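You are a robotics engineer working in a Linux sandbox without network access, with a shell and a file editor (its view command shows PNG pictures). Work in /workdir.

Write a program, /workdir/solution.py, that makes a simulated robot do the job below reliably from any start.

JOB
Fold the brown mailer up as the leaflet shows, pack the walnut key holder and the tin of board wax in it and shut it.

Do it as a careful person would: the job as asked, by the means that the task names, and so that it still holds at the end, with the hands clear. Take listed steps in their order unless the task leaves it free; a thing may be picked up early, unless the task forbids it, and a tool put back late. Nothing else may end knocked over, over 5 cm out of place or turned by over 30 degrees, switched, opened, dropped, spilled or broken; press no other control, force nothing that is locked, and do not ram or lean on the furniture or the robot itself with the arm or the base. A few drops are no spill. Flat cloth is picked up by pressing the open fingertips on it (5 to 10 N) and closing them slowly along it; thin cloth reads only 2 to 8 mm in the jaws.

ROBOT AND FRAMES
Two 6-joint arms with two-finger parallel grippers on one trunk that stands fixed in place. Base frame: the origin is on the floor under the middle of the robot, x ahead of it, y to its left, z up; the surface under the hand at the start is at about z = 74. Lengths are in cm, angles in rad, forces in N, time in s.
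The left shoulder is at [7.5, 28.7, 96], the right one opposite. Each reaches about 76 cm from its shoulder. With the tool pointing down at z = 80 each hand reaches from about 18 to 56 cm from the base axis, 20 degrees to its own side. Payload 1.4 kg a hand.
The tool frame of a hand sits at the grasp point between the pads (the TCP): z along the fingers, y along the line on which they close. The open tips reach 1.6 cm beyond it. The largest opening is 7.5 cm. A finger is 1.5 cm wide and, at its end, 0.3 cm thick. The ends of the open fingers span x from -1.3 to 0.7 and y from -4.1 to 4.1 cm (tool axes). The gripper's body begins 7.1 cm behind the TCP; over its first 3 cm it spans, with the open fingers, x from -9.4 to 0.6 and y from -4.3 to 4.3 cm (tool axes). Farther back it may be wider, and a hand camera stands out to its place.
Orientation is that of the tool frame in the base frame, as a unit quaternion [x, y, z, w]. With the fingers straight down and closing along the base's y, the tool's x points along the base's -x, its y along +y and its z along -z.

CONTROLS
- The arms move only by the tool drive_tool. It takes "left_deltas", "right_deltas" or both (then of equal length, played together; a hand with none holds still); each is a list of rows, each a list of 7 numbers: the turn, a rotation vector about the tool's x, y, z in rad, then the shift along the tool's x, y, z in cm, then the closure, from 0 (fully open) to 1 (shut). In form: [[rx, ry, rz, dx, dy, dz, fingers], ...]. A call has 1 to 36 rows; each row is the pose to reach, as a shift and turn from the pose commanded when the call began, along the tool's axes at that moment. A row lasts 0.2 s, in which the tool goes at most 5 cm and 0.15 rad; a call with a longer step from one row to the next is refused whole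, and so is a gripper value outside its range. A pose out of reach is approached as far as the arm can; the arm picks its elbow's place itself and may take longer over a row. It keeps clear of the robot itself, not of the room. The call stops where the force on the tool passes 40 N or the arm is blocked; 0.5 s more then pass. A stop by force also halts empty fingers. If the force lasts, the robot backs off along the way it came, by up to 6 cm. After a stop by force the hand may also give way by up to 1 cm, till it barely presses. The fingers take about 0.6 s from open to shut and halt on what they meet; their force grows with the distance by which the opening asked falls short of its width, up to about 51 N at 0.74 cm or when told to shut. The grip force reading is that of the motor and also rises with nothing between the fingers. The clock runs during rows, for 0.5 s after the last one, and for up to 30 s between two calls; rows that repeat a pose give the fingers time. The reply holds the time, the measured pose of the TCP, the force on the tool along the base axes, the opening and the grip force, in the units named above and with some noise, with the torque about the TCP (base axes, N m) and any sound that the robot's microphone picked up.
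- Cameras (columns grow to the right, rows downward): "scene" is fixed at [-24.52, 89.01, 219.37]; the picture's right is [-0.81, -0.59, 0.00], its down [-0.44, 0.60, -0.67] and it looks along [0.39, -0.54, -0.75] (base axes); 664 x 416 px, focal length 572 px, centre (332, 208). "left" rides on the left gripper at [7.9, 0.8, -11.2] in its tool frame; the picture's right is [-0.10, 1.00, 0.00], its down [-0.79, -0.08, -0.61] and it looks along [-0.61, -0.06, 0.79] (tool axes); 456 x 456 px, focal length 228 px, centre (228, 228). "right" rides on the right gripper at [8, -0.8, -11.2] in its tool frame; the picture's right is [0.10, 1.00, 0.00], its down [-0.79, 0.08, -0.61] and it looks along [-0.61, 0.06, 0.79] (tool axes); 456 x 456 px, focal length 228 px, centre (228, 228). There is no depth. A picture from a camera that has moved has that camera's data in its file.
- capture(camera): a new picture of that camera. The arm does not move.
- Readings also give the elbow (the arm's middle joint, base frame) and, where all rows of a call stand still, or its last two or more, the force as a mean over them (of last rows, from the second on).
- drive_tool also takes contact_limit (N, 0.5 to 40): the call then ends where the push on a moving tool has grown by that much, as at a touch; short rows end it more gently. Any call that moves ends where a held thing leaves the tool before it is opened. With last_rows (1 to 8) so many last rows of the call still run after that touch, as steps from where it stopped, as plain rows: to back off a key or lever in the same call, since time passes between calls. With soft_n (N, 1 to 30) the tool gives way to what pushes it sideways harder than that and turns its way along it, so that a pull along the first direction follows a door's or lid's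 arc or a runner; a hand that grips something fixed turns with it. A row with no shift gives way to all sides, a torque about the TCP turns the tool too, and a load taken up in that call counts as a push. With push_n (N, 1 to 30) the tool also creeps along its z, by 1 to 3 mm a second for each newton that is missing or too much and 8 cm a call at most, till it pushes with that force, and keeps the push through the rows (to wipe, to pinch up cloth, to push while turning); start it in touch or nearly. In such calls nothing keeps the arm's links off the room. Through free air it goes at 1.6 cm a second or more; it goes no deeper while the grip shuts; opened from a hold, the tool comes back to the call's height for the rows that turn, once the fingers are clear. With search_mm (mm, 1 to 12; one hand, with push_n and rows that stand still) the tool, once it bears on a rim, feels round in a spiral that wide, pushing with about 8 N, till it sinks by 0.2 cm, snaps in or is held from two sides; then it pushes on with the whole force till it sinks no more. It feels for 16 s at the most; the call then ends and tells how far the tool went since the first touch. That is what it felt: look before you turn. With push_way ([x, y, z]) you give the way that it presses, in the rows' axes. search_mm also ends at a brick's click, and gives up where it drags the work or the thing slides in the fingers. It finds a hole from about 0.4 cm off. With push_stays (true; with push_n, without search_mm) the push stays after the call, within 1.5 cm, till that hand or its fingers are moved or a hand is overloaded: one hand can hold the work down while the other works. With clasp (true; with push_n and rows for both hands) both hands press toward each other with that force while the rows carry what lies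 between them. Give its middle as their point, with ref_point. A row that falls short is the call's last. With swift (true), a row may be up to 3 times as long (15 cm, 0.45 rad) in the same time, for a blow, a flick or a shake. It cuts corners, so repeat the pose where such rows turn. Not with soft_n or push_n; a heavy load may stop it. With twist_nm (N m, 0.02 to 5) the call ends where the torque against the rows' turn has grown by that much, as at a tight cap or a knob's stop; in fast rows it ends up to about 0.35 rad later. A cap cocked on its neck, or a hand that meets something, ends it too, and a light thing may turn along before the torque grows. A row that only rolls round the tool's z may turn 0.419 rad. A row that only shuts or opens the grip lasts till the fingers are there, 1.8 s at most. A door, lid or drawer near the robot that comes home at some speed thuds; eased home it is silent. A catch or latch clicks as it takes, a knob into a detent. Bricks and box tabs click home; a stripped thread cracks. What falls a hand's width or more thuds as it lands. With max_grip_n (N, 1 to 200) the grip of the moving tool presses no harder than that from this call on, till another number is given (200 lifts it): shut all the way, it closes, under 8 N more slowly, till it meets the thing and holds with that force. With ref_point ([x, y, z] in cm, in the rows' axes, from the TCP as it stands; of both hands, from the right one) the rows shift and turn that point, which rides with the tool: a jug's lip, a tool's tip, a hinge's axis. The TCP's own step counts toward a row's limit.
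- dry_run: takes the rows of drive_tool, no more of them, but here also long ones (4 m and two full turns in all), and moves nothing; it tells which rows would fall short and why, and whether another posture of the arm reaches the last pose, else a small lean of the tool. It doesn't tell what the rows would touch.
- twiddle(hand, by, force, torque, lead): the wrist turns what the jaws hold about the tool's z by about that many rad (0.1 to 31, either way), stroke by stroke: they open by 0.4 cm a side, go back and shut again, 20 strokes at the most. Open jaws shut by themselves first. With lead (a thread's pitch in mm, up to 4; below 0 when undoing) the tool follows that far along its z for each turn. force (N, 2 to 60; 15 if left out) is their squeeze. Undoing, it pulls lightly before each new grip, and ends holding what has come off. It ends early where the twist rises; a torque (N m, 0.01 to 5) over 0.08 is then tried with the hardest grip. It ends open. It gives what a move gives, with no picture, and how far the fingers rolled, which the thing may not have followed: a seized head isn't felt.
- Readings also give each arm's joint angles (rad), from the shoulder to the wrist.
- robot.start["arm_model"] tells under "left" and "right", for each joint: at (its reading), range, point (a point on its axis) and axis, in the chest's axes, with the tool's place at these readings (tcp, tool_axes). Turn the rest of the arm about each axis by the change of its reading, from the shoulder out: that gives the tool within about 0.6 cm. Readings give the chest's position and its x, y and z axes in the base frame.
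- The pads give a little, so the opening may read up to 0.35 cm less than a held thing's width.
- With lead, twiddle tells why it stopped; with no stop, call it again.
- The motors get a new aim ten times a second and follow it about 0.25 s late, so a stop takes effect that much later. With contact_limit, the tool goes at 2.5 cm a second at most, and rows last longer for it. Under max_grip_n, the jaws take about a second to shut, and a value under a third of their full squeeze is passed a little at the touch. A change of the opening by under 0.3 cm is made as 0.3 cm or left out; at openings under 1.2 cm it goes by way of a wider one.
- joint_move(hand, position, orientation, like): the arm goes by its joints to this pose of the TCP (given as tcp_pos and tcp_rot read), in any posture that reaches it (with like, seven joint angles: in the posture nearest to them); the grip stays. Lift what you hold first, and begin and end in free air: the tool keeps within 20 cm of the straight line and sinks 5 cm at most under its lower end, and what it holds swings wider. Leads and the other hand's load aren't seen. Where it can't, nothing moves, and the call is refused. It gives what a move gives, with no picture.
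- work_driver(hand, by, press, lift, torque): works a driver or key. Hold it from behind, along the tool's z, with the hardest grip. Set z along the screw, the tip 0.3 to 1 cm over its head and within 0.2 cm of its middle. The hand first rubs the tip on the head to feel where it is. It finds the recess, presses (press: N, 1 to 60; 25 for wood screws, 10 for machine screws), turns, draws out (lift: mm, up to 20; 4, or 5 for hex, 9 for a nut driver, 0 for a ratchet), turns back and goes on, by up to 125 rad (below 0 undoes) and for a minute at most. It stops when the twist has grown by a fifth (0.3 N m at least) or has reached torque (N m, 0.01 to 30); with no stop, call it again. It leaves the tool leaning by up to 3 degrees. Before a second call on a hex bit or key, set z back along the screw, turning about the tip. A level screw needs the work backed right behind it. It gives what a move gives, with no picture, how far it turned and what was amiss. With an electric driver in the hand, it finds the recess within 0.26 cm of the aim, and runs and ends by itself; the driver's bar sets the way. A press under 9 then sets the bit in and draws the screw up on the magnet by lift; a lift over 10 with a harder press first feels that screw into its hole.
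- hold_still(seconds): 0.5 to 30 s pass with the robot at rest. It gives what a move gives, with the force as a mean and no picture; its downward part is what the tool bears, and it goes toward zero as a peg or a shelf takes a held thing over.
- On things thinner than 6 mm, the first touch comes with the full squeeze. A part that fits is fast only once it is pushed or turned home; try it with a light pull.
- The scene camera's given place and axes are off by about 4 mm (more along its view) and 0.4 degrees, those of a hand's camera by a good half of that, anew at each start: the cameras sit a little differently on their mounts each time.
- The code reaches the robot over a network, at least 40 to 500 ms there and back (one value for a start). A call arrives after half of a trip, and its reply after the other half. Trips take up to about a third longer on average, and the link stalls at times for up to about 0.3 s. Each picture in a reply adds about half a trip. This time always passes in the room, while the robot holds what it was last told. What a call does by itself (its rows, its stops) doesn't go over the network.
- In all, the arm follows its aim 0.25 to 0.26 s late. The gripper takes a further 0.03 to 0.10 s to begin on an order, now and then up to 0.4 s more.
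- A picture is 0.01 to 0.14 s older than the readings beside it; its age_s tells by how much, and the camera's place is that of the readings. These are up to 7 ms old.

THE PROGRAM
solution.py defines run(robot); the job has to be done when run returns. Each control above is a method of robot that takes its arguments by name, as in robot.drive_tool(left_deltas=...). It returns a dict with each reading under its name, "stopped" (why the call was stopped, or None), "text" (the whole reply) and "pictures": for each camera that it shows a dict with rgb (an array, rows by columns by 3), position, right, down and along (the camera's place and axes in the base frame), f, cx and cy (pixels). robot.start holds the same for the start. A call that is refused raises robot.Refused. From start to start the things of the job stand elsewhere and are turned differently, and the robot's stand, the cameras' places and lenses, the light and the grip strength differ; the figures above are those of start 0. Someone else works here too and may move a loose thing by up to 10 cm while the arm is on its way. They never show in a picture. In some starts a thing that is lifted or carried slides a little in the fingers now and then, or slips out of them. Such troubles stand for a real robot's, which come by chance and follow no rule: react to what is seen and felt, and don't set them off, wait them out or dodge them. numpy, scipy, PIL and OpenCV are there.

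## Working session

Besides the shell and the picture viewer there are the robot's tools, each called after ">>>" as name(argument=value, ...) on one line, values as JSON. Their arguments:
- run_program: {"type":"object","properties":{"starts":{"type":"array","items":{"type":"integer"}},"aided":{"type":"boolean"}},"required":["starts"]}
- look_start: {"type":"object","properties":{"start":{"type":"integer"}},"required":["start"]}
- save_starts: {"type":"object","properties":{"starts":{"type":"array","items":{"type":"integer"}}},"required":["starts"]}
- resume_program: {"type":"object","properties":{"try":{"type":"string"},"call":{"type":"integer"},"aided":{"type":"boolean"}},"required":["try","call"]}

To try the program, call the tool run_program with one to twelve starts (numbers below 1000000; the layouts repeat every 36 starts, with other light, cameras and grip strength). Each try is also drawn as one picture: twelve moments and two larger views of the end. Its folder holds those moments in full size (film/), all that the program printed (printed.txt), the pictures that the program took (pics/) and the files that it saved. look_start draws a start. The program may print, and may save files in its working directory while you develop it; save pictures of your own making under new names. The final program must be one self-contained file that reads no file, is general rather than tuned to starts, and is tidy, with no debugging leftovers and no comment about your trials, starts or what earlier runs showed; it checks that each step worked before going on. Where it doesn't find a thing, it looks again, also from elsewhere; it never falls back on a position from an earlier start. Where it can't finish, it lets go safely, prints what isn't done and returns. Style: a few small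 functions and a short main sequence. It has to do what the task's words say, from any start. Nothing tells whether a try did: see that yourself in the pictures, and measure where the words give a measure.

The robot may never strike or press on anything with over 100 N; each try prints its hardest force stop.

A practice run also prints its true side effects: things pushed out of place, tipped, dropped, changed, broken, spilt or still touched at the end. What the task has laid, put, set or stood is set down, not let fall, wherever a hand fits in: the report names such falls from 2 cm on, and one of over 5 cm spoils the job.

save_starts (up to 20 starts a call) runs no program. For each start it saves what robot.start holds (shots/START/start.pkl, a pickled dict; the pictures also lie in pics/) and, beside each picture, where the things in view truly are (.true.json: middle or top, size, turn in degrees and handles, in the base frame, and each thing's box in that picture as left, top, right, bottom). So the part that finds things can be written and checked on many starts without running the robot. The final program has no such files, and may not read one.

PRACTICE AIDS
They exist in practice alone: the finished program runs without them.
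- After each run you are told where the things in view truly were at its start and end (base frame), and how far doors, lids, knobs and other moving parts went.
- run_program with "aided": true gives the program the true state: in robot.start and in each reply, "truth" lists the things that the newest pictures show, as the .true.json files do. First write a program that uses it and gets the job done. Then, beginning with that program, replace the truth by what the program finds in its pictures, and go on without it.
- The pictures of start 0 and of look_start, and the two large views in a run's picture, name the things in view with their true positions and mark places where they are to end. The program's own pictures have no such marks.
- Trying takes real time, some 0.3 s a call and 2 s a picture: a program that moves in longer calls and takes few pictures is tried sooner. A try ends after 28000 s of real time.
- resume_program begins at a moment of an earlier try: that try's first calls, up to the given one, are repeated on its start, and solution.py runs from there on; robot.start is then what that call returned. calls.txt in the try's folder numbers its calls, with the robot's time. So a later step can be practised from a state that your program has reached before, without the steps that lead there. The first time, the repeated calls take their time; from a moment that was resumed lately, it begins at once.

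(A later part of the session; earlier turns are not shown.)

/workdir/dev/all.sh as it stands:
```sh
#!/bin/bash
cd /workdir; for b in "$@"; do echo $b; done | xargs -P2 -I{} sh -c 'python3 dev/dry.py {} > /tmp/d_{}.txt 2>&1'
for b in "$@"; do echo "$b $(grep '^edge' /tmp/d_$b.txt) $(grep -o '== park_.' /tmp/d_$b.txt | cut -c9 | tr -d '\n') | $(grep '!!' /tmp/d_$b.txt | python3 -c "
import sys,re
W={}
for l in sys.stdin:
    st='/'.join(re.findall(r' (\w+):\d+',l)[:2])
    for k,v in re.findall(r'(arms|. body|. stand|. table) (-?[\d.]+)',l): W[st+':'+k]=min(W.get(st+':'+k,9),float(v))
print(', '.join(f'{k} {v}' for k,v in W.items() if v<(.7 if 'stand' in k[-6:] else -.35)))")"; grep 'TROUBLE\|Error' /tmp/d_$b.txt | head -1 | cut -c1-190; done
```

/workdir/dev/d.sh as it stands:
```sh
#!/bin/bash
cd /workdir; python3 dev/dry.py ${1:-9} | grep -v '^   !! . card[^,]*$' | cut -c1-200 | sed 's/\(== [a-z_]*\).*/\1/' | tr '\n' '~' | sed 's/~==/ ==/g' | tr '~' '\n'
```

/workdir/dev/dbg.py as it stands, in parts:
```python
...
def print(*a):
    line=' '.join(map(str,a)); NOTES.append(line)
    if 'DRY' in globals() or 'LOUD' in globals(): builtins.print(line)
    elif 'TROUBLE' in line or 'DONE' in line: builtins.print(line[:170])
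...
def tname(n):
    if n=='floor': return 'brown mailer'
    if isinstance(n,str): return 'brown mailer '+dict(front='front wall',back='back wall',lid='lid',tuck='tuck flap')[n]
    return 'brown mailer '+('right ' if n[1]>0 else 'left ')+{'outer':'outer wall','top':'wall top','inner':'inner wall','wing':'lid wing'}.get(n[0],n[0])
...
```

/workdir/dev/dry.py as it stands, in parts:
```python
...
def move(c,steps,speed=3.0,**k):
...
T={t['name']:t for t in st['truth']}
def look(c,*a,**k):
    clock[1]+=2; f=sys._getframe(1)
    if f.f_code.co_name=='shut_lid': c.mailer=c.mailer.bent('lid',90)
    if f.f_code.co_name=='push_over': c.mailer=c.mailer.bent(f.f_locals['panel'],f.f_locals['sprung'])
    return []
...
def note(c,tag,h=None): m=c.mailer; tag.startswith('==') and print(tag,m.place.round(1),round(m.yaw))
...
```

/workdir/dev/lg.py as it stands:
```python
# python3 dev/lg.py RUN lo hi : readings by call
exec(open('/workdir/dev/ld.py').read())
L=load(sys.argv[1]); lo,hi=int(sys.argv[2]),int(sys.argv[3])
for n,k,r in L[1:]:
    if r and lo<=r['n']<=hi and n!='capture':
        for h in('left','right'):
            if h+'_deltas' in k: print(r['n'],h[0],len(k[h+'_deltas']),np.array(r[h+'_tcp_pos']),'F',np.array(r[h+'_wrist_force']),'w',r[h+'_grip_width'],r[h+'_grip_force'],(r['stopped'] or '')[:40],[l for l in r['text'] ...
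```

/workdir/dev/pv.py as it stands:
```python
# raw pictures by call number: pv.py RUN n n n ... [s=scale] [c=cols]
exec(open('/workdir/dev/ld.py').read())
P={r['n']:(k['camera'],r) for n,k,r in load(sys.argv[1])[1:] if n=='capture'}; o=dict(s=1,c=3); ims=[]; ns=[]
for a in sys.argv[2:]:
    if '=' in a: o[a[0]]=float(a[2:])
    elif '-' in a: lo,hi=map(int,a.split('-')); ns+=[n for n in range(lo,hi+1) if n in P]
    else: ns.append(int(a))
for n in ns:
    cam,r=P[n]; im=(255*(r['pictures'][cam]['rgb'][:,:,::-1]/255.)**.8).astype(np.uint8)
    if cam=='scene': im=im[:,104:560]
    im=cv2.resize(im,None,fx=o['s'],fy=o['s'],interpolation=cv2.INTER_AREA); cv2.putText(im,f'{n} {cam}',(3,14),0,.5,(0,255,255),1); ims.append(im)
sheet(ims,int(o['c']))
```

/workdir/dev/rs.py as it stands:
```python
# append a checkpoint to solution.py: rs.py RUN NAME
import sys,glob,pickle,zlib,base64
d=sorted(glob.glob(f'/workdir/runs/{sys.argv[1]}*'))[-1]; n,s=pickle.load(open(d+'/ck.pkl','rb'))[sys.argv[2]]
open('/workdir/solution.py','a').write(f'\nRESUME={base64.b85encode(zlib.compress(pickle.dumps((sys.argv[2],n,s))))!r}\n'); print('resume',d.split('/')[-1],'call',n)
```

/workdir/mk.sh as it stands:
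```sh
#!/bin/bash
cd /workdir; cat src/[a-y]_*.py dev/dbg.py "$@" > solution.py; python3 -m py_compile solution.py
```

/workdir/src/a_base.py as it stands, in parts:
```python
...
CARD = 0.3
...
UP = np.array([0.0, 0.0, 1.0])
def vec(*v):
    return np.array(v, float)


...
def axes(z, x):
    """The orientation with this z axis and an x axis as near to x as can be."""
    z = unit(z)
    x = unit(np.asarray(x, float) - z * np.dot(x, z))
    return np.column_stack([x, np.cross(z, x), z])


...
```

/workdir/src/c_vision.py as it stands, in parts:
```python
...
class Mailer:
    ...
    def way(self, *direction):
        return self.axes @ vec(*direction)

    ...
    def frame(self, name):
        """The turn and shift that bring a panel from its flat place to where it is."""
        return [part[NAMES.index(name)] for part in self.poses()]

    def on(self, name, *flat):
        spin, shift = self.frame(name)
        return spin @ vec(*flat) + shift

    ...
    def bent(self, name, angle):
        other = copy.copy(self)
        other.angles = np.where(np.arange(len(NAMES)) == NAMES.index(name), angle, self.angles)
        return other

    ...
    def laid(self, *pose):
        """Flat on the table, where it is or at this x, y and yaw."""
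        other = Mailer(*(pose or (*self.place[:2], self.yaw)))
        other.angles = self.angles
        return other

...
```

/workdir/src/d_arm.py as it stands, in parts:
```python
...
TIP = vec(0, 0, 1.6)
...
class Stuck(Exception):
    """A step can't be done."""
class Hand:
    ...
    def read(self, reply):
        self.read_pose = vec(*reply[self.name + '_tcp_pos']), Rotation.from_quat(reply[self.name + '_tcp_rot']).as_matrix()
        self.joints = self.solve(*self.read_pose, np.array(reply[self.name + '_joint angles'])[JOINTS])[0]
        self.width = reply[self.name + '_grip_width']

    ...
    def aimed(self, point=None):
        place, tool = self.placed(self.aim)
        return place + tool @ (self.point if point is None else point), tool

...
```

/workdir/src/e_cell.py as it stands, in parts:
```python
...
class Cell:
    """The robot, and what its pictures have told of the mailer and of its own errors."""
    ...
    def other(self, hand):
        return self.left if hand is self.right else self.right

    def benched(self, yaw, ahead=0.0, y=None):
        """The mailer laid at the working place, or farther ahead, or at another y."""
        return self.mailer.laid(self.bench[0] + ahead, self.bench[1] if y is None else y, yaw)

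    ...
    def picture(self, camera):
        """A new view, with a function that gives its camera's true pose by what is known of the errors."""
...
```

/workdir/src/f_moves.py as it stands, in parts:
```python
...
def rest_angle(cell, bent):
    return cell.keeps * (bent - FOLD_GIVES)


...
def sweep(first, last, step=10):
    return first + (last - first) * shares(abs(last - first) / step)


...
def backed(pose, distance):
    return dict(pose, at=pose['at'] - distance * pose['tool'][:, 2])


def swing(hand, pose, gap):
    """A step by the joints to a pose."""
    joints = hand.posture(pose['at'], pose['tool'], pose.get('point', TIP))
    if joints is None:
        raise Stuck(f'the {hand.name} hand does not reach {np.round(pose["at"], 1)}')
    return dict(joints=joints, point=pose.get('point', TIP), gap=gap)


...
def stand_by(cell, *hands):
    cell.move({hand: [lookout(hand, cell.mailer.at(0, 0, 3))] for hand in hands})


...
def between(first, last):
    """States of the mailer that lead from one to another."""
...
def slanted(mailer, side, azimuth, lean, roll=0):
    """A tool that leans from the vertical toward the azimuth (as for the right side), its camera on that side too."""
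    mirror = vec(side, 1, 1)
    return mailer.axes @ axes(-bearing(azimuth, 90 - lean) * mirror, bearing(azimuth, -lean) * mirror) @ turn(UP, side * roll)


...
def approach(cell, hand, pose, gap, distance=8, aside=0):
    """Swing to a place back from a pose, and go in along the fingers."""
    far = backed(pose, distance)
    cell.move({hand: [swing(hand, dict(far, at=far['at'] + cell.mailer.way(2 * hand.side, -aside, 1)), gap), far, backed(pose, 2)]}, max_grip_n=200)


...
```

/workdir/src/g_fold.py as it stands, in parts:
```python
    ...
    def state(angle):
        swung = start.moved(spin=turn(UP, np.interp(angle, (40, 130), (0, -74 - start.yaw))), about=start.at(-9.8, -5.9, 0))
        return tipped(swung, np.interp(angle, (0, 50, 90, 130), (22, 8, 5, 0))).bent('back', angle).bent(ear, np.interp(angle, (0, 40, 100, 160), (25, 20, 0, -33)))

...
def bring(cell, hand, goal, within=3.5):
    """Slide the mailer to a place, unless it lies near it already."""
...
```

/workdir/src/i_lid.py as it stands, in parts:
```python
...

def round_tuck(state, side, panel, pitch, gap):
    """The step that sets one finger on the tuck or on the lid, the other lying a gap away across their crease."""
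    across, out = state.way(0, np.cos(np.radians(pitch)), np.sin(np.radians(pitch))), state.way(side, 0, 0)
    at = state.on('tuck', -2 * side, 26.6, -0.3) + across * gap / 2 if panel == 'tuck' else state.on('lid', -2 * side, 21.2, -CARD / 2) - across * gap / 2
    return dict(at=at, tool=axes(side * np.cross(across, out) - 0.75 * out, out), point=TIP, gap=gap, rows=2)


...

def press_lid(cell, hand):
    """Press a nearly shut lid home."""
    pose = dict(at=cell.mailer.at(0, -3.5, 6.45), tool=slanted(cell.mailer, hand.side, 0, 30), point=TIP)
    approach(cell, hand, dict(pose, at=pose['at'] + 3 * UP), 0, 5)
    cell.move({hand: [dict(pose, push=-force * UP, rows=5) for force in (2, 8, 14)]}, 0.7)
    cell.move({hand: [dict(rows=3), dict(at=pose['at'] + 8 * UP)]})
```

>>> resume_program(try="090_start6", call=471, aided=true)

```text
start 6: the program ran to its end; ended at 1064 s after 100 calls; force stops 1, the hardest at 40 N; side effects: none; picture: runs/091_start6/film.png
truly, at the start (base frame, cm): brown mailer middle [34.1, 23.3, 74.1], turned -55.0 degrees; walnut key holder middle [36.2, 57.5, 74.9], turned -48.0 degrees; brown mailer inside top [34.4, 23.5, 74.3], turned -55.0 degrees; tin of board wax middle [34.4, -6.8, 74.9], turned 121.0 degrees; brown mailer right front ear middle [33.8, 8.3, 74.1], turned to -0.0 degrees (shut 90.0, open 0.0); brown mailer front wall middle [26.7, 18.1, 74.1], turned to 0.0 degrees (shut 90.0, open 0.0); brown mailer right outer wall middle [41.6, 12.7, 74.1], turned to -0.0 degrees (shut 90.0, open 0.0); brown mailer right wall top middle [43.6, 9.8, 74.1], turned to 0.0 degrees (shut 90.0, open 0.0); brown mailer right inner wall middle [45.6, 7.0, 74.1], turned to 0.0 degrees (shut 90.0, open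 0.0); brown mailer left inner wall middle [22.6, 39.6, 74.1], turned to 0.0 degrees (shut 90.0, open 0.0); brown mailer left wall top middle [24.6, 36.8, 74.1], turned to 0.0 degrees (shut 90.0, open 0.0); brown mailer left front ear middle [19.8, 28.1, 74.1], turned to -0.0 degrees (shut 90.0, open 0.0); brown mailer left outer wall middle [26.6, 33.9, 74.1], turned to -0.0 degrees (shut 90.0, open 0.0); brown mailer right back ear middle [48.4, 18.6, 74.1], turned to 0.0 degrees (shut 90.0, open 0.0); brown mailer left back ear middle [34.4, 38.4, 74.1], turned to 0.0 degrees (shut 90.0, open 0.0); brown mailer back wall middle [41.5, 28.5, 74.1], turned to -0.0 degrees (shut 90.0, open 0.0)
truly, at the end (base frame, cm): brown mailer middle [36.2, 10.5, 74.1], turned -122.0 degrees; walnut key holder middle [39.3, 9.0, 75.2], turned -119.0 degrees; brown mailer inside top [36.6, 10.2, 74.3], turned -122.0 degrees; tin of board wax middle [34.8, 10.9, 75.2], turned 119.0 degrees; brown mailer tuck flap middle [30.7, 13.9, 86.4], turned to 40.8 degrees (shut 90.0, open 0.0); brown mailer right lid wing middle [31.7, 3.6, 81.8], turned to 101.7 degrees (shut 90.0, open 0.0); brown mailer right wall top middle [31.3, 2.3, 80.4], turned to 92.9 degrees (shut 90.0, open 0.0); brown mailer left lid wing middle [40.3, 17.7, 81.8], turned to 101.4 degrees (shut 90.0, open 0.0); brown mailer right outer wall middle [31.1, 2.1, 77.3], turned to 89.6 degrees (shut 90.0, open 0.0); brown mailer left wall top middle [41.2, 18.6, 80.4], turned to 91.9 degrees (shut 90.0, open 0.0); brown mailer right inner wall middle [31.5, 2.7, 77.3], turned to 86.4 degrees (shut 90.0, open 0.0); brown mailer lid middle [37.1, 9.9, 83.6], turned to 55.2 degrees (shut 90.0, open 0.0); brown mailer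 left outer wall middle [41.4, 18.9, 77.3], turned to 89.6 degrees (shut 90.0, open 0.0); brown mailer front wall middle [31.3, 13.5, 77.3], turned to 90.9 degrees (shut 90.0, open 0.0); brown mailer back wall middle [41.2, 7.4, 77.3], turned to 91.2 degrees (shut 90.0, open 0.0); mailer leaflet middle [69.9, -15.8, 87.3], turned -98.0 degrees
truly, parts that move: brown mailer right front ear turns from 90 (shut) to 0 (open) degrees: -0 at the start, -75.2 to 157 on the way, 89.5 at the end; brown mailer front wall turns from 90 (shut) to 0 (open) degrees: 0 at the start, 0 to 160.3 on the way, 90.9 at the end; brown mailer right outer wall turns from 90 (shut) to 0 (open) degrees: -0 at the start, -2.1 to 90.4 on the way, 89.6 at the end; brown mailer right wall top turns from 90 (shut) to 0 (open) degrees: 0 at the start, -0.3 to 98.4 on the way, 92.9 at the end; brown mailer right inner wall turns from 90 (shut) to 0 (open) degrees: 0 at the start, -0.1 to 110.4 on the way, 86.4 at the end; brown mailer left inner wall turns from 90 (shut) to 0 (open) degrees: 0 at the start, 0 to 110 on the way, 87.5 at the end; brown mailer left wall top turns from 90 (shut) to 0 (open) degrees: 0 at the start, 0 to 98 on the way, 91.9 at the end; brown mailer left front ear turns from 90 (shut) to 0 (open) degrees: -0 at the start, -73.7 to 157.5 on the way, 89.5 at the end
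 w 7.5
[504] pinched: [41.1  8.7  0.1] -108 t0 true [41.3  8.5  0.1] -108 t0 q[94  0] lid=52/54 tuck=100/50 Rw=95/102 Lw=96/102 | tip [ 2.   1.4 12.5] F [ 1.  2. -2.] w 3.6
[507] in front=91 back=90 lid=71 tuck=50 Lfe=90 Lbe=90 Lo=90 Lt=92 Li=87 Lw=102 w 3.6 tip [ 1.8 -0.4 10.6] F [ 0.  1. -1.] [41.2, 8.5, 74.1] -109.0
[511] held: [39.3  9.   0.1] -111 t1 true [39.5  8.8  0.1] -112 t0 q[192  15] lid=78/86 tuck=101/46 Rw=95/102 Lw=96/102 | tip [ 2.  -1.8  8.5] F [-0. -2. -3.] w 4.78
[517] TROUBLE the tuck has not gone in ['shut_lid:1575']
[520] == shut_lid_l: [39.6  8.3  0.1] -112 t0 true [40.1  8.3  0.1] -112 t0 q[382   1] lid=52/54 tuck=49/46 Rw=95/102 Lw=96/102
[523] lowered: [39.7  8.4  0.1] -112 t0 true [40.1  8.3  0.1] -112 t0 q[244   0] lid=53/55 tuck=45/46 Rw=95/102 Lw=96/102 | tip [ 2.  -2.9 12.5] F [ 2.  1. -4.] w 7.47
[528] pinched: [38.8  9.2  0.1] -115 t1 true [39.   8.8  0.1] -116 t0 q[94  0] lid=52/54 tuck=106/50 Rw=95/102 Lw=96/102 | tip [ 2.   1.4 12.4] F [ 1.  3. -2.] w 3.52
[531] in front=91 back=91 lid=72 tuck=50 Lfe=90 Lbe=90 Lo=90 Lt=92 Li=87 Lw=102 w 3.5 tip [ 1.6 -0.5 10.4] F [-0. -0. -0.] [38.9, 8.9, 74.1] -116.0
[535] held: [37.4  9.7  0.1] -116 t1 true [37.7  9.4  0.1] -117 t0 q[180  15] lid=77/86 tuck=100/45 Rw=95/102 Lw=96/102 | tip [ 1.8 -2.   8.5] F [ 1.  0. -5.] w 4.8
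[541] TROUBLE the tuck has not gone in ['shut_lid:1575']
[544] == shut_lid_l: [37.3  9.6  0.1] -117 t0 true [37.7  9.4  0.1] -117 t0 q[359   8] lid=48/55 tuck=49/43 Rw=95/102 Lw=96/101
[547] lowered: [37.4  9.5  0.1] -117 t0 true [37.7  9.4  0.1] -117 t0 q[251   0] lid=53/56 tuck=45/44 Rw=95/102 Lw=96/101 | tip [ 1.9 -3.3 12.2] F [ 2.  1. -3.] w 7.5
[552] pinched: [37.1 10.3  0. ] -120 t0 true [37.7  9.4  0.1] -117 t0 q[60 10] lid=53/56 tuck=103/50 Rw=95/102 Lw=96/101 | tip [ 2.1  0.8 12.3] F [-0.  0.  1.] w 3.52
[555] in front=91 back=91 lid=76 tuck=50 Lfe=90 Lbe=90 Lo=90 Lt=92 Li=87 Lw=101 w 3.5 tip [ 1.5 -0.8  9.9] F [-1. -1.  1.] [36.9, 10.0, 74.1] -121.0
[559] held: [36.  10.6  0.1] -121 t0 true [36.2 10.5  0.1] -122 t0 q[195  13] lid=76/87 tuck=101/44 Rw=95/102 Lw=96/101 | tip [ 1.4 -2.   8.6] F [ 2.  2. -9.] w 4.78
[565] TROUBLE the tuck has not gone in ['shut_lid:1575']
[568] == shut_lid_l: [35.8 10.7  0.1] -121 t0 true [36.2 10.5  0.1] -122 t0 q[412   1] lid=51/55 tuck=50/41 Rw=95/102 Lw=96/101
[568] TROUBLE shut lid fails ['work:1679']
[571] end: [35.8 10.7  0.1] -121 t0 true [36.2 10.5  0.1] -122 t0 q[412   1] lid=51/55 tuck=50/41 Rw=95/102 Lw=96/101
```

```bash
cd /workdir && head -8 runs/091_start6/notes.txt | cut -c1-230; python3 dev/lg.py 091_start6 472 484 | cut -c1-160; python3 dev/pv.py 091_start6 473-484 s=0.7 c=4
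```

```text
[474] lowered: [40.3  8.8  0.1] -103 t0 true [40.7  8.7  0.1] -103 t0 q[268   0] lid=50/50 tuck=62/62 Rw=94/102 Lw=95/102 | tip [ 2.  -1.8 12.8] F [ 2.  0. -3.] w 7.5
[479] pinched: [40.4  8.8  0.1] -102 t1 true [41.1  8.6  0.2] -104 t0 q[82 15] lid=55/71 tuck=78/63 Rw=94/102 Lw=95/102 | tip [ 1.9 -3.9 10.2] F [ 4. 11. -7.] w 3.55
[482] in front=91 back=91 lid=85 tuck=63 Lfe=90 Lbe=90 Lo=90 Lt=92 Li=87 Lw=102 w 3.52 tip [ 2.1 -3.9  7.6] F [ 3. 11. -5.] [41.8, 8.3, 74.1] -105.0
[487] held: [41.1  8.6  0.1] -105 t1 true [41.7  8.3  0.1] -106 t0 q[333  81] lid=81/80 tuck=99/50 Rw=94/102 Lw=95/102 | tip [ 1.9 -6.   7. ] F [-0. -1. -1.] w 4.83
[493] TROUBLE the tuck has not gone in ['shut_lid:1575']
[496] == shut_lid_l: [41.8  8.   0.1] -104 t0 true [42.1  8.   0.1] -104 t0 q[368   2] lid=51/54 tuck=48/45 Rw=95/102 Lw=96/102
[499] lowered: [41.8  8.1  0.1] -104 t0 true [42.1  8.   0.1] -104 t0 q[251   1] lid=53/54 tuck=46/46 Rw=95/102 Lw=96/102 | tip [ 2.  -2.8 12.6] F [ 1.  1. -3.] w 7.5
[504] pinched: [41.1  8.7  0.1] -108 t0 true [41.3  8.5  0.1] -108 t0 q[94  0] lid=52/54 tuck=100/50 Rw=95/102 Lw=96/102 | tip [ 2.   1.4 12.5] F [ 1.  2. -2.] w 3.6
472 l 35 [38.49  7.27 88.61] F [0.7 0.3 2.8] w 7.5 0.1  []
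475 r 14 [47.55  1.18 80.66] F [-4.  -1.2 -0.3] w 0.0 36.7  []
476 r 5 [46.7   3.12 79.89] F [1.4 0.1 0.9] w 0.0 37.7  []
477 l 22 [36.58  7.71 86.71] F [-3.6  2.1  3.3] w 3.55 2.7  []
477 r 22 [46.6   3.11 79.53] F [ 3.  -1.8 -0.4] w 0.0 37.0  []
480 l 10 [35.68  7.84 84.27] F [-6.3  3.8  5.8] w 3.52 1.3  []
483 l 19 [34.56  8.3  83.42] F [-1.3 -0.6 -0.3] w 4.83 0.3  []
483 r 19 [46.43 -7.23 85.58] F [ 3.1  0.6 -0.5] w 0.0 37.6  []
484 r 9 [ 34.85 -10.6   98.36] F [2.1 0.2 0.7] w 7.47 0.1  []
```

View /workdir/view/a.png

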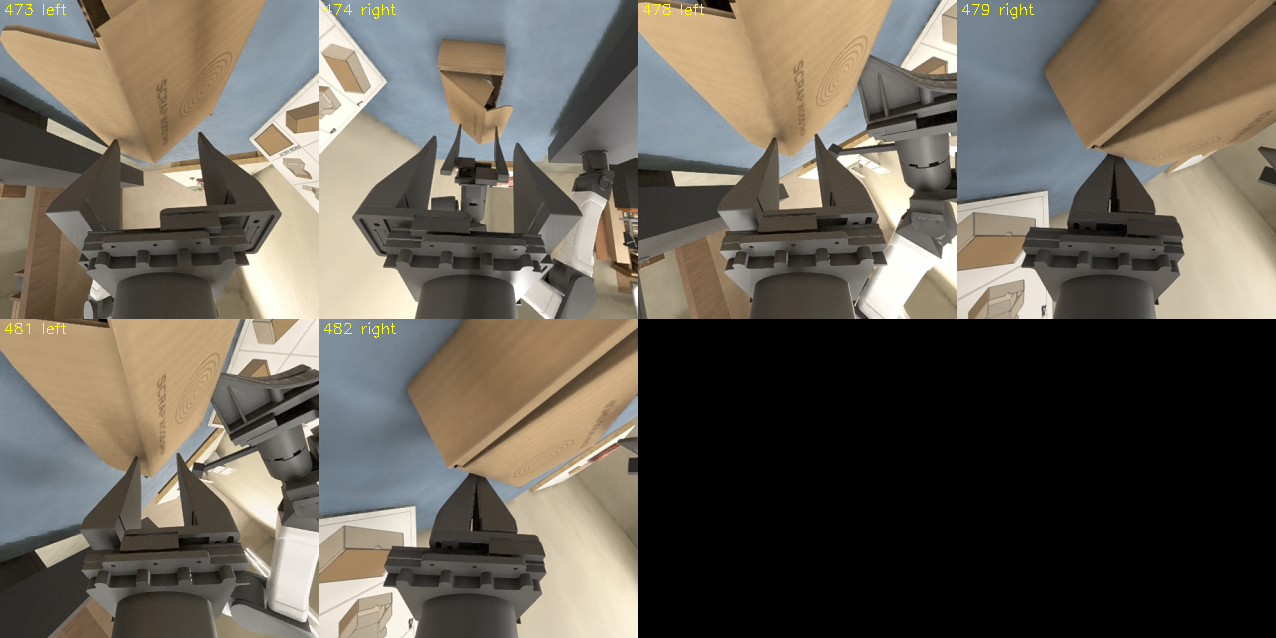

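```bash
cd /workdir && sed -n 1,32p src/b_model.py | cut -c1-220; grep -h "tuck flap turns" runs/0[5-9]*/*.txt 2>/dev/null | head -0; ls runs/090_start6; grep -l "bent front" runs/*/notes.txt | tail -5; grep -h "\] bent .*tuck" runs/*/notes.txt | cut -c1-200 | tail -5
```

```text
# The mailer, laid flat: u to the right, v toward the lid, from the middle of its floor.
def both_sides(half):
    return half + [(-u, v) for u, v in half[::-1]]


def flat_panels():
    """name: (parent, a point of the crease, the way from the crease into the panel, outline)"""
    notch = [(np.sin(a), -12.2 + np.cos(a)) for a in np.radians([15, 45, 70, 90])]
    panels = {
        'floor': (None, None, None, both_sides([(9.82, -5.9), (9.82, 5.9)])),
        'front': ('floor', (0, -5.9), (0, -1), both_sides(notch + [(9.48, -12.2), (9.48, -5.9)])),
        'back': ('floor', (0, 5.9), (0, 1), both_sides([(9.48, 5.9), (9.48, 12.19)])),
        'lid': ('back', (0, 12.19), (0, 1), both_sides([(8.68, 12.19), (8.68, 23.64)])),
        'tuck': ('lid', (0, 23.64), (0, 1), both_sides([(8.33, 23.64), (8.33, 27.4), (7.65, 28.7), (6.3, 29.25)])),
    }
    ear = [(9.48, 6.25), (14.6, 6.25), (15.0, 6.65), (15.0, 10.45), (12.5, 11.77), (9.48, 12.0)]
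    tabs = [(22.9, -4), (23.15, -4), (23.15, -2), (22.9, -2), (22.9, 2), (23.15, 2), (23.15, 4), (22.9, 4)]
    sided = {
        'front ear': ('front', 9.48, [(u, -v) for u, v in ear]),
        'back ear': ('back', 9.48, ear),
        'outer': ('floor', 9.82, [(9.82, -6.03), (16.13, -6.03), (16.13, 6.03), (9.82, 6.03)]),
        'top': ('outer', 16.13, [(16.13, -5.6), (16.8, -5.6), (16.8, 5.6), (16.13, 5.6)]),
        'inner': ('top', 16.8, [(16.8, -5.6), (22.9, -5.35)] + tabs + [(22.9, 5.35), (16.8, 5.6)]),
        'wing': ('lid', 8.68, [(8.68, 12.35), (10.6, 13.1), (12.6, 14.85), (14.15, 17.2), (14.15, 20.95), (8.68, 22.95)]),
    }
    for side in (1, -1):
        for name, (parent, crease, outline) in sided.items():
            parent = parent if parent in panels else (parent, side)
            panels[name, side] = (parent, (side * crease, 0), (side, 0), [(side * u, v) for u, v in outline])
    return panels


calls.txt
ck.pkl
film
film.png
fits.pkl
log.pkl
looks.pkl
notes.txt
pics
printed.txt
solution.py
```

```bash
cd /workdir && cat > /tmp/e.py <<'EOF'
import re
s=open('src/i_lid.py').read()
a=s.index('def round_tuck'); b=s.index('def press_lid')
s=s[:a]+'''def round_tuck(state, side, panel, pitch, gap=7.5):
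    """The step that sets one finger on the tuck or on the lid, the other lying a gap away across their crease."""
    across, out = state.way(0, np.cos(np.radians(pitch)), np.sin(np.radians(pitch))), state.way(side, 0, 0)
    tool = axes(side * np.cross(across, out) - 0.6 * out, out)
    at, finger = (state.on('tuck', -side, 27.2, -0.3), -1) if panel == 'tuck' else (state.on('lid', -side, 21.2, -CARD / 2), 1)
    return dict(at=at, tool=tool, point=TIP + vec(0.5, finger * np.sign(across @ tool[:, 1]) * gap / 2, 0), gap=gap, rows=2)


def lower_lid(cell, hand):
    """Press down on the tuck till the lid is half shut, with the wings going in."""
    start = cell.mailer.bent('tuck', min(cell.mailer['tuck'], rest_angle(cell, 120)))
    states = [start.bent('tuck', start['tuck'] - 15)] + [start.bent('tuck', start['tuck'] + 10).bent('lid', a) for a in sweep(start['lid'] - 8, 48)]
    steps = [round_tuck(state, hand.side, 'tuck', np.interp(state['lid'], (0, 50), (8, 0))) for state in states]
    cell.move({hand: [swing(hand, backed(steps[0], 4), 7.5)] + steps}, 1.5, max_grip_n=200)
    cell.mailer = states[-1]
    cell.look(1, 3, creases={'lid': 8, 'tuck': 8})


def stop_behind(cell, hand):
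    """Set the shut fingers against the back wall, so that the box can't slide away."""
    pose = dict(at=cell.mailer.at(2.5 * hand.side, 6.7, 3.5), tool=slanted(cell.mailer, hand.side, 12, 42, 55), point=TIP)
    approach(cell, hand, dict(pose, at=pose['at'] + cell.mailer.way(0, 1.5, 0)), 0, 10)
    cell.move({hand: [pose]}, 1)


def tuck_in(cell, hand):
    """Bend the tuck with one fingertip till it points behind the front wall, and draw it down there."""
    stop, rest = cell.other(hand), cell.mailer['tuck'] - 10

    def bend(lid, tuck):
        states, force = between(cell.mailer, cell.mailer.bent('lid', lid).bent('tuck', tuck)), lambda state: (state['tuck'] - rest) / 18
        cell.move({hand: [dict(round_tuck(state, hand.side, 'tuck', (state['tuck'] - 60) / 3), push=force(state) * state.frame('tuck')[0][:, 2]) for state in states],
                   stop: [dict(push=cell.mailer.way(0, -0.6 * force(states[-1]), 0), rows=2 * len(states))]}, 1.5)
        cell.mailer = states[-1]
        cell.see('bend', hand)

    bend(48, 85)
    for lid in (50, 54):
        bend(lid, 114)
        cell.look(1, 4, creases={'lid': 7, 'tuck': 10})
        cell.note('bent', hand)
    bend(70, 112)


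def shut_lid(cell, hand):
    stop = cell.other(hand)
    if cell.mailer['lid'] < 25:
        bring(cell, stop, cell.benched(-102, y=9), 2.5)
    lower_lid(cell, hand)
    cell.note('lowered', hand)
    stop_behind(cell, stop)
    tuck_in(cell, hand)
    start, behind = cell.mailer, stop.aimed()[0] + cell.mailer.way(0, 2, 0)
    cell.move({hand: [dict(gap=4.8, point=round_tuck(start, hand.side, 'tuck', 17, 4.8)['point'], push=hand.push, rows=4),
                      dict(round_tuck(start.bent('lid', 76), hand.side, 'lid', 24, 4.8), push=-2 * UP, rows=6)],
               stop: [dict(push=stop.push, rows=4), dict(rows=6), dict(at=behind), dict(at=behind + start.way(10 * stop.side, 0, 7))]}, 1.5)
    stand_by(cell, stop)
    cell.mailer = start.bent('lid', 76).bent('tuck', 100)
    cell.look(1, 3, creases={'lid': 5})
    cell.note('held', hand)
    cell.move({hand: [dict(round_tuck(cell.mailer.bent('lid', a), hand.side, 'lid', 22, 5.2), push=-2 * UP) for a in sweep(76, 90, 5)]}, 1.5)
    cell.move({hand: [dict(push=-force * UP, rows=4) for force in (5, 10)]})
    cell.move({hand: [dict(rows=3), dict(at=hand.aimed()[0] + 1.5 * UP, rows=5), dict(at=hand.aimed()[0] + 8 * UP)]})
    stand_by(cell, hand)
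    cell.mailer = cell.mailer.bent('lid', 74)
    cell.look(1, 3, creases={'lid': 14})
    if cell.mailer['lid'] < 68:
        cell.mailer = cell.mailer.bent('tuck', 50)
        raise Stuck('the tuck has not gone in')


'''+s[b:]
open('src/i_lid.py','w').write(s)
EOF
python3 /tmp/e.py && ./mk.sh exp/g1.py && for s in 6 33; do dev/d.sh $s | grep -A8 fold_tuck_l | cut -c1-220 | tail -n +2; done
cat > exp/g4.py <<'EOF'
LOUD=True
def see(c,tag,h,cams=None):
    c.picture('scene'); T=c.robot.T; t=T['brown mailer'] if 'brown mailer' in T else None; g=lambda n:T[tname(n)]['now']; m=c.mailer.laid()
    print(f"[{c.robot.n}] {tag} lid {g('lid')} tuck {g('tuck')} pt",(m.axes.T@(h.pose()[0]-m.place)).round(1),'aim',(m.axes.T@(h.aimed()[0]-m.place)).round(1),'F',(m.axes.T@h.force()).round(0),T[tname('back')]['centre'])
Cell.see=see
_sl=shut_lid; N=[0]
def shut_lid(c,h):
    N[0]+=1
    if N[0]>1: raise Enough
    _sl(c,h)
EOF
./mk.sh exp/g4.py; python3 dev/rs.py 090_start6 fold_tuck_l
```

```text
   !! arms -1.3  shut_lid:1564 tuck_in:1551 bend:1544
   !! arms 0.2  shut_lid:1564 tuck_in:1554 bend:1544 == shut_lid_l
DONE
dry time 656 s, 182 pictures
   !! arms -1.3  shut_lid:1564 tuck_in:1551 bend:1544
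   !! arms 0.3  shut_lid:1564 tuck_in:1554 bend:1544 == shut_lid_l
DONE
dry time 676 s, 185 pictures
resume 090_start6 call 471
```

```bash
cd /workdir && cp src/i_lid.py /tmp/i0.py; for v in "2.5 12 42 85" "2.5 20 50 55" "3.5 20 50 30" "3.5 12 50 85" "3.5 20 45 70"; do set -- $v; sed "s/at(2.5 \* hand.side, 6.7, 3.5), tool=slanted(cell.mailer, hand.side, 12, 42, 55)/at($1 * hand.side, 6.7, 3.5), tool=slanted(cell.mailer, hand.side, $2, $3, $4)/" /tmp/i0.py > src/i_lid.py; ./mk.sh exp/g1.py; echo "== $v"; dev/d.sh 6 | grep -A8 fold_tuck_l | cut -c1-120 | tail -n +2 | grep -v 'DONE\|dry'; done; cp /tmp/i0.py src/i_lid.py
```

```text
== 2.5 12 42 85
== 2.5 20 50 55
   !! arms -0.5  shut_lid:1564 tuck_in:1551 bend:1544 == shut_lid_l
== 3.5 20 50 30
   !! arms 0.3  shut_lid:1564 tuck_in:1551 bend:1544 == shut_lid_l
== 3.5 12 50 85
== 3.5 20 45 70
```

```bash
cd /workdir && sed -i 's/slanted(cell.mailer, hand.side, 12, 42, 55)/slanted(cell.mailer, hand.side, 12, 44, 85)/' src/i_lid.py && ./mk.sh exp/g1.py && dev/all.sh 6 33 5 1 && ./mk.sh exp/g4.py; python3 dev/rs.py 090_start6 fold_tuck_l
```

```text
6 edge 17 bench [40. 18.] r | 
33 edge 17 bench [40. 16.] l | 
5 edge 17 bench [40. 16.] lr | shut_lid/stop_behind:r stand 0.3
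1 edge 27 bench [40.  8.] lr | 
resume 090_start6 call 471
```

>>> resume_program(try="090_start6", call=471, aided=true)

```text
start 6: the program ran to its end; ended at 941 s after 33 calls; force stops 0; side effects: none; picture: runs/092_start6/film.png
truly, at the start (base frame, cm): brown mailer middle [34.1, 23.3, 74.1], turned -55.0 degrees; walnut key holder middle [36.2, 57.5, 74.9], turned -48.0 degrees; brown mailer inside top [34.4, 23.5, 74.3], turned -55.0 degrees; tin of board wax middle [34.4, -6.8, 74.9], turned 121.0 degrees; brown mailer right front ear middle [33.8, 8.3, 74.1], turned to -0.0 degrees (shut 90.0, open 0.0); brown mailer front wall middle [26.7, 18.1, 74.1], turned to 0.0 degrees (shut 90.0, open 0.0); brown mailer right outer wall middle [41.6, 12.7, 74.1], turned to -0.0 degrees (shut 90.0, open 0.0); brown mailer right wall top middle [43.6, 9.8, 74.1], turned to 0.0 degrees (shut 90.0, open 0.0); brown mailer right inner wall middle [45.6, 7.0, 74.1], turned to 0.0 degrees (shut 90.0, open 0.0); brown mailer left inner wall middle [22.6, 39.6, 74.1], turned to 0.0 degrees (shut 90.0, open 0.0); brown mailer left wall top middle [24.6, 36.8, 74.1], turned to 0.0 degrees (shut 90.0, open 0.0); brown mailer left front ear middle [19.8, 28.1, 74.1], turned to -0.0 degrees (shut 90.0, open 0.0); brown mailer left outer wall middle [26.6, 33.9, 74.1], turned to -0.0 degrees (shut 90.0, open 0.0); brown mailer right back ear middle [48.4, 18.6, 74.1], turned to 0.0 degrees (shut 90.0, open 0.0); brown mailer left back ear middle [34.4, 38.4, 74.1], turned to 0.0 degrees (shut 90.0, open 0.0); brown mailer back wall middle [41.5, 28.5, 74.1], turned to -0.0 degrees (shut 90.0, open 0.0)
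truly, at the end (base frame, cm): brown mailer right wall top middle [35.9, -0.1, 80.4], turned to 93.1 degrees (shut 90.0, open 0.0); brown mailer left wall top middle [41.4, 18.1, 80.4], turned to 92.1 degrees (shut 90.0, open 0.0); brown mailer right outer wall middle [35.8, -0.4, 77.3], turned to 89.6 degrees (shut 90.0, open 0.0); brown mailer right lid wing middle [36.3, 1.1, 77.9], turned to 101.9 degrees (shut 90.0, open 0.0); brown mailer right inner wall middle [36.0, 0.3, 77.3], turned to 86.3 degrees (shut 90.0, open 0.0); brown mailer left lid wing middle [41.1, 16.9, 77.9], turned to 101.6 degrees (shut 90.0, open 0.0); brown mailer left outer wall middle [41.5, 18.5, 77.3], turned to 89.6 degrees (shut 90.0, open 0.0); brown mailer left inner wall middle [41.3, 17.8, 77.3], turned to 87.3 degrees (shut 90.0, open 0.0); brown mailer lid middle [38.7, 9.0, 80.2], turned to 91.1 degrees (shut 90.0, open 0.0); brown mailer front wall middle [33.0, 10.7, 77.3], turned to 89.2 degrees (shut 90.0, open 0.0); brown mailer back wall middle [44.2, 7.3, 77.3], turned to 91.2 degrees (shut 90.0, open 0.0); mailer leaflet middle [69.9, -15.8, 87.3], turned -98.0 degrees
truly, parts that move: brown mailer right front ear turns from 90 (shut) to 0 (open) degrees: -0 at the start, -0 to -0 on the way, -0 at the end; brown mailer front wall turns from 90 (shut) to 0 (open) degrees: 0 at the start, 0 to 89.4 on the way, 89.2 at the end; brown mailer right outer wall turns from 90 (shut) to 0 (open) degrees: -0 at the start, -0 to 89.6 on the way, 89.6 at the end; brown mailer right wall top turns from 90 (shut) to 0 (open) degrees: 0 at the start, 0 to 93.1 on the way, 93.1 at the end; brown mailer right inner wall turns from 90 (shut) to 0 (open) degrees: 0 at the start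, 0 to 86.3 on the way, 86.3 at the end; brown mailer left inner wall turns from 90 (shut) to 0 (open) degrees: 0 at the start, 0 to 87.3 on the way, 87.3 at the end; brown mailer left wall top turns from 90 (shut) to 0 (open) degrees: 0 at the start, 0 to 92.1 on the way, 92.1 at the end; brown mailer left front ear turns from 90 (shut) to 0 (open) degrees: -0 at the start, -0 to -0 on the way, -0 at the end
[474] lowered: [40.3  8.8  0. ] -103 t1 true [40.7  8.7  0.1] -103 t0 q[282   1] lid=46/46 tuck=62/64 Rw=95/102 Lw=96/102 | tip [ 1.4 -2.4 13.2] F [ 1. -0. -3.] w 7.5
[478] bend lid 47.8 tuck 78.6 pt [ 1.  -5.9 11.5] aim [ 1.1 -5.7 11.3] F [ 1.  2. -3.] [46.4, 7.4, 77.3]
[480] bend lid 45.7 tuck 115.2 pt [ 1.  -3.8 10.3] aim [ 1.1 -4.4  9.9] F [ 1.  5. -5.] [46.4, 7.4, 77.3]
[482] bent: [40.2  8.9  0.1] -102 t1 true [40.7  8.6  0.1] -103 t0 q[152   5] lid=48/46 tuck=119/115 Rw=95/102 Lw=95/102 | tip [ 1.3 -0.3 11.8] F [ 2.  5. -5.] w 7.5
[484] bend lid 47.6 tuck 115.2 pt [ 1.1 -3.8 10. ] aim [ 1.1 -4.6  9.2] F [ 2.  5. -6.] [46.4, 7.3, 77.3]
[486] bent: [40.3  8.9  0. ] -102 t1 true [40.7  8.6  0.1] -103 t0 q[156   1] lid=48/48 tuck=116/115 Rw=95/102 Lw=95/102 | tip [ 1.4 -0.5 11.6] F [ 2.  5. -6.] w 7.5
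[488] bend lid 61.2 tuck 115.2 pt [ 1.3 -4.4  6.9] aim [ 1.1 -5.2  6.2] F [ 2.  5. -6.] [46.4, 7.2, 77.3]
[493] held: [39.4  9.2  0.1] -104 t1 true [39.7  8.9  0.1] -105 t0 q[285   0] lid=71/70 tuck=100/103 Rw=95/102 Lw=95/102 | tip [ 1.8 -3.5  8.1] F [-1. -2. -0.] w 4.8
[504] == shut_lid_l: [38.4  9.2  0.1] -106 t0 true [39.7  8.9  0.1] -105 t0 q[404   0] tuck=100/88 Rw=95/102 Lw=95/102
DONE
```

```bash
cd /workdir && head -3 runs/091_start6/calls.txt | cut -c1-150; grep -n "^ *49[5-7]" runs/091_start6/calls.txt | cut -c1-120; sed -i "s/state.on('tuck', -side, 27.2, -0.3)/state.on('tuck', -side, 26.9, -0.3)/" src/i_lid.py; ./mk.sh exp/g4.py; python3 dev/rs.py 091_start6 shut_lid_l
```

```text
1 3.0 s drive_tool
2 3.2 s capture
3 3.4 s capture
495:495 930.6 s capture
496:496 930.8 s capture
497:497 935.8 s drive_tool
resume 091_start6 call 496
```

>>> resume_program(try="091_start6", call=496, aided=true)

```text
start 6: the program ran to its end; ended at 980 s after 31 calls; force stops 0; side effects: none; picture: runs/093_start6/film.png
truly, at the start (base frame, cm): brown mailer middle [34.1, 23.3, 74.1], turned -55.0 degrees; walnut key holder middle [36.2, 57.5, 74.9], turned -48.0 degrees; brown mailer inside top [34.4, 23.5, 74.3], turned -55.0 degrees; tin of board wax middle [34.4, -6.8, 74.9], turned 121.0 degrees; brown mailer right front ear middle [33.8, 8.3, 74.1], turned to -0.0 degrees (shut 90.0, open 0.0); brown mailer front wall middle [26.7, 18.1, 74.1], turned to 0.0 degrees (shut 90.0, open 0.0); brown mailer right outer wall middle [41.6, 12.7, 74.1], turned to -0.0 degrees (shut 90.0, open 0.0); brown mailer right wall top middle [43.6, 9.8, 74.1], turned to 0.0 degrees (shut 90.0, open 0.0); brown mailer right inner wall middle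 [45.6, 7.0, 74.1], turned to 0.0 degrees (shut 90.0, open 0.0); brown mailer left inner wall middle [22.6, 39.6, 74.1], turned to 0.0 degrees (shut 90.0, open 0.0); brown mailer left wall top middle [24.6, 36.8, 74.1], turned to 0.0 degrees (shut 90.0, open 0.0); brown mailer left front ear middle [19.8, 28.1, 74.1], turned to -0.0 degrees (shut 90.0, open 0.0); brown mailer left outer wall middle [26.6, 33.9, 74.1], turned to -0.0 degrees (shut 90.0, open 0.0); brown mailer right back ear middle [48.4, 18.6, 74.1], turned to 0.0 degrees (shut 90.0, open 0.0); brown mailer left back ear middle [34.4, 38.4, 74.1], turned to 0.0 degrees (shut 90.0, open 0.0); brown mailer back wall middle [41.5, 28.5, 74.1], turned to -0.0 degrees (shut 90.0, open 0.0)
truly, at the end (base frame, cm): brown mailer middle [34.6, 10.0, 74.1], turned -113.0 degrees; walnut key holder middle [37.6, 8.9, 75.2], turned -110.0 degrees; brown mailer inside top [35.0, 9.9, 74.3], turned -113.0 degrees; tin of board wax middle [32.6, 10.4, 75.2], turned 127.0 degrees; brown mailer right lid wing middle [31.1, 2.6, 81.7], turned to 101.8 degrees (shut 90.0, open 0.0); brown mailer tuck flap middle [28.5, 12.6, 86.6], turned to 36.5 degrees (shut 90.0, open 0.0); brown mailer right wall top middle [30.9, 1.2, 80.4], turned to 93.0 degrees (shut 90.0, open 0.0); brown mailer left lid wing middle [37.5, 17.7, 81.7], turned to 101.5 degrees (shut 90.0, open 0.0); brown mailer left wall top middle [38.3, 18.8, 80.4], turned to 92.0 degrees (shut 90.0, open 0.0); brown mailer right outer wall middle [30.8, 0.9, 77.3], turned to 89.6 degrees (shut 90.0, open 0.0); brown mailer right inner wall middle [31.1, 1.6, 77.3], turned to 86.4 degrees (shut 90.0, open 0.0); brown mailer lid middle [35.5, 9.6, 83.6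], turned to 55.4 degrees (shut 90.0, open 0.0); brown mailer left outer wall middle [38.4, 19.1, 77.3], turned to 89.6 degrees (shut 90.0, open 0.0); brown mailer left inner wall middle [38.2, 18.4, 77.3], turned to 87.4 degrees (shut 90.0, open 0.0); brown mailer front wall middle [29.2, 12.3, 77.3], turned to 90.8 degrees (shut 90.0, open 0.0); brown mailer back wall middle [40.0, 7.7, 77.3], turned to 91.2 degrees (shut 90.0, open 0.0)
truly, parts that move: brown mailer right front ear turns from 90 (shut) to 0 (open) degrees: -0 at the start, -0 to -0 on the way, -0 at the end; brown mailer front wall turns from 90 (shut) to 0 (open) degrees: 0 at the start, 0 to 91.2 on the way, 90.8 at the end; brown mailer right outer wall turns from 90 (shut) to 0 (open) degrees: -0 at the start, -0 to 89.6 on the way, 89.6 at the end; brown mailer right wall top turns from 90 (shut) to 0 (open) degrees: 0 at the start, 0 to 93.1 on the way, 93 at the end; brown mailer right inner wall turns from 90 (shut) to 0 (open) degrees: 0 at the start, 0 to 86.4 on the way, 86.4 at the end; brown mailer left inner wall turns from 90 (shut) to 0 (open) degrees: 0 at the start, 0 to 87.4 on the way, 87.4 at the end; brown mailer left wall top turns from 90 (shut) to 0 (open) degrees: 0 at the start, 0 to 92.1 on the way, 92 at the end; brown mailer left front ear turns from 90 (shut) to 0 (open) degrees: -0 at the start, -0 to -0 on the way, -0 at the end
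[499] lowered: [41.9  8.1  0.1] -104 t0 true [42.1  8.   0.1] -104 t0 q[257   1] lid=52/54 tuck=44/45 Rw=95/102 Lw=96/102 | tip [ 1.4 -2.9 13.2] F [ 0.  0. -2.] w 7.5
[503] bend lid 60.9 tuck 52.0 pt [ 0.7 -5.5 11.2] aim [ 1.1 -5.6 11.4] F [ 1.  3. -4.] [47.8, 6.6, 77.3]
[505] bend lid 53.6 tuck 50.1 pt [ 0.8 -1.2 11.4] aim [ 1.1 -4.5 10.1] F [ 1.  1. -1.] [47.8, 6.6, 77.3]
[507] bent: [41.2  8.6  0.1] -106 t1 true [41.4  8.3  0.1] -107 t0 q[113   0] lid=54/54 tuck=114/50 Rw=95/102 Lw=96/102 | tip [ 1.3  2.9 13.3] F [ 1.  1. -1.] w 7.5
[509] bend lid 56.8 tuck 50.1 pt [ 1.  -0.7 11. ] aim [ 1.1 -4.7  9.4] F [-0. -1.  2.] [47.0, 6.7, 77.3]
[511] bent: [41.1  8.7  0.1] -106 t1 true [41.4  8.3  0.1] -107 t0 q[117   0] lid=55/57 tuck=114/50 Rw=95/102 Lw=96/102 | tip [ 1.3  2.6 13. ] F [-0. -1.  2.] w 7.5
[513] bend lid 71.8 tuck 50.0 pt [ 1.2 -0.7  8.7] aim [ 1.1 -5.3  6.5] F [ 1.  1. -3.] [46.9, 6.7, 77.3]
[518] held: [37.4  9.7  0.2] -109 t1 true [37.8  9.4  0.1] -110 t0 q[278  18] lid=79/86 tuck=96/46 Rw=95/102 Lw=95/102 | tip [ 1.3 -0.5  8.1] F [ 0. -0. -3.] w 4.78
[524] TROUBLE the tuck has not gone in ['shut_lid:1792', 'shut_lid:1581']
[527] == shut_lid_l: [34.2 10.2  0.1] -113 t0 true [34.6 10.   0.1] -113 t0 q[328   2] lid=52/55 tuck=50/36 Rw=95/102 Lw=95/102
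```

```bash
cd /workdir && sed -n 41,52p runs/090_start1/notes.txt | cut -c1-200; python3 dev/lg.py 090_start1 303 345 | grep ' l ' | cut -c1-170; python3 dev/pv.py 090_start1 318-327 s=0.6 c=5
```

```text
[304] == fold_side_r: [40.7  8.3  0.1] -89 t1 true [41.   8.4  0.1] -89 t0 q[406   9] 
   seen key holder [38.8 47.9] 0 [([38.7, 48.0, 74.9], 180.0)]
[313] TROUBLE the key holder is not in the left hand ['pack:1460', 'convey:1418']
[319] == pack_l: [40.7  8.3  0.1] -90 t1 true [41.   8.4  0.1] -89 t0 q[409   9] 
   seen key holder [38.2 44.5] 178 [([38.2, 44.7, 74.9], 178.0)]
[328] TROUBLE the key holder is not in the left hand ['pack:1457', 'pick:1407', 'convey:1418']
[334] == pack_l: [40.6  8.2  0.1] -90 t1 true [41.   8.4  0.1] -89 t0 q[411   5] 
   seen key holder [37.  36.8] 3 [([37.0, 37.1, 74.9], -178.0)]
   seen key holder [37.1 36.8] 2 [([37.0, 37.1, 74.9], -178.0)]
[358] == pack_l: [40.9  8.2  0.1] -90 t0 true [41.2  8.4  0.1] -89 t0 q[378  21] 
   seen tin [ 34.8 -34.1] 90 [([35.1, -33.8, 74.9], -151.0)]
[379] == pack_r: [40.9  8.2  0.1] -90 t0 true [41.2  8.4  0.1] -89 t0 q[391  21] 
305 l 20 [39.02 48.51 82.09] F [-0.3  0.3  0.2] w 7.47 0.0  []
307 l 5 [38.69 48.41 78.57] F [0.1 0.6 1.1] w 7.47 0.0  []
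308 l 3 [38.59 48.4  78.35] F [ 0.  -0.2  0.6] w 7.47 0.1  []
309 l 6 [38.7  48.53 75.94] F [0.  0.5 1. ] w 7.47 0.2  []
310 l 8 [38.58 48.53 75.71] F [0.4 0.2 0.8] w 4.16 24.1  []
311 l 4 [38.53 48.51 77.42] F [-0.4 -0.3 -1.8] w 4.16 23.1  []
312 l 8 [37.5  38.42 78.4 ] F [ 0.  -0.5 -1.1] w 1.99 0.0 stopped in row 4 (left hand): the held t []
313 l 5 [36.6  30.44 79.22] F [ 2.   0.3 -1.5] w 0.0 46.0  []
314 l 11 [35.54 31.17 85.9 ] F [ 0.7 -0.8 -0.3] w 0.0 46.4  []
315 l 10 [35.4  27.36 98.97] F [ 0.5 -0.6 -0.4] w 7.5 0.1  []
320 l 11 [28.05 32.27 96.85] F [2.  1.4 0.6] w 7.5 0.1  []
322 l 10 [37.86 44.94 82.05] F [-0.7  0.   1.5] w 7.5 0.0  []
324 l 5 [38.13 44.96 78.43] F [-0.2 -0.1  1.8] w 7.5 0.0  []
325 l 6 [38.1  45.05 76.07] F [-0.4 -0.1  1. ] w 7.5 0.0  []
326 l 8 [38.   44.98 75.77] F [ 0.2 -1.1  3.4] w 4.16 22.9  []
327 l 4 [37.72 44.92 77.58] F [-1.4 -1.  -0.9] w 3.36 0.0 stopped in row 4 (left hand): the held t []
328 l 1 [37.84 44.94 77.68] F [-2.2  0.7 -1.3] w 1.61 0.0  []
329 l 11 [36.68 44.74 84.39] F [-0.3 -0.1 -2. ] w 0.0 46.0  []
330 l 18 [35.44 27.39 99.  ] F [ 0.4  0.8 -1.6] w 7.5 0.0  []
335 l 12 [28.   32.2  96.82] F [ 1.5  1.  -0.1] w 7.5 0.1  []
337 l 10 [37.68 44.85 81.96] F [ 0.2 -0.1  1.1] w 7.5 0.1  []
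339 l 7 [37.02 37.1  82.03] F [0.4 0.7 1.7] w 7.5 0.1  []
341 l 5 [37.09 37.12 78.46] F [0.4 0.2 1. ] w 7.5 0.0  []
342 l 6 [36.96 37.13 75.9 ] F [-0.5 -0.2  0.2] w 7.5 0.1  []
343 l 8 [36.9  37.12 75.81] F [-0.2  0.5  3.5] w 4.16 22.9  []
344 l 4 [36.59 37.02 77.65] F [ 0.5  0.9 -2.7] w 4.16 23.0  []
345 l 7 [36.44 30.39 79.35] F [ 1.7  0.4 -1.9] w 4.16 23.4  []
```

View /workdir/view/a.png

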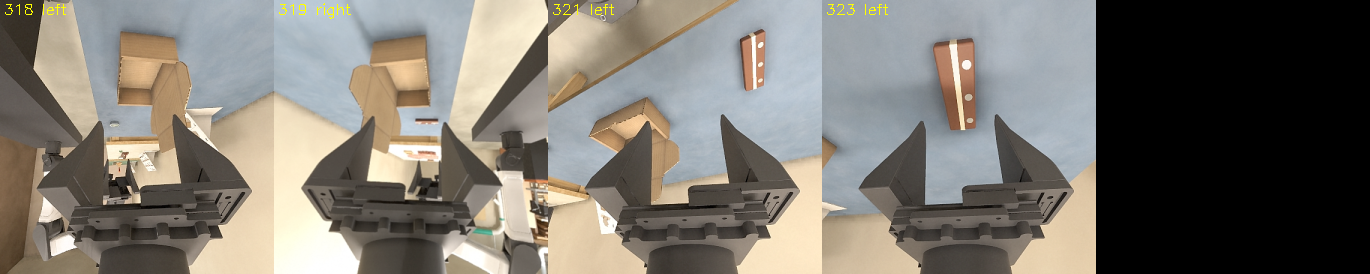

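```bash
cd /workdir && sed -i 's/cell.mailer.at(2.5 \* hand.side, 6.7, 3.5), tool=slanted(cell.mailer, hand.side, 12, 44, 85)/cell.mailer.at(2.5 * hand.side, 6.7, 3.5), tool=slanted(cell.mailer, hand.side, 8, 42, 80)/' src/i_lid.py && ./mk.sh exp/g1.py && dev/all.sh 5 6
```

```text
5 edge 17 bench [40. 16.] lr | 
6 edge 17 bench [40. 18.] r | 
```

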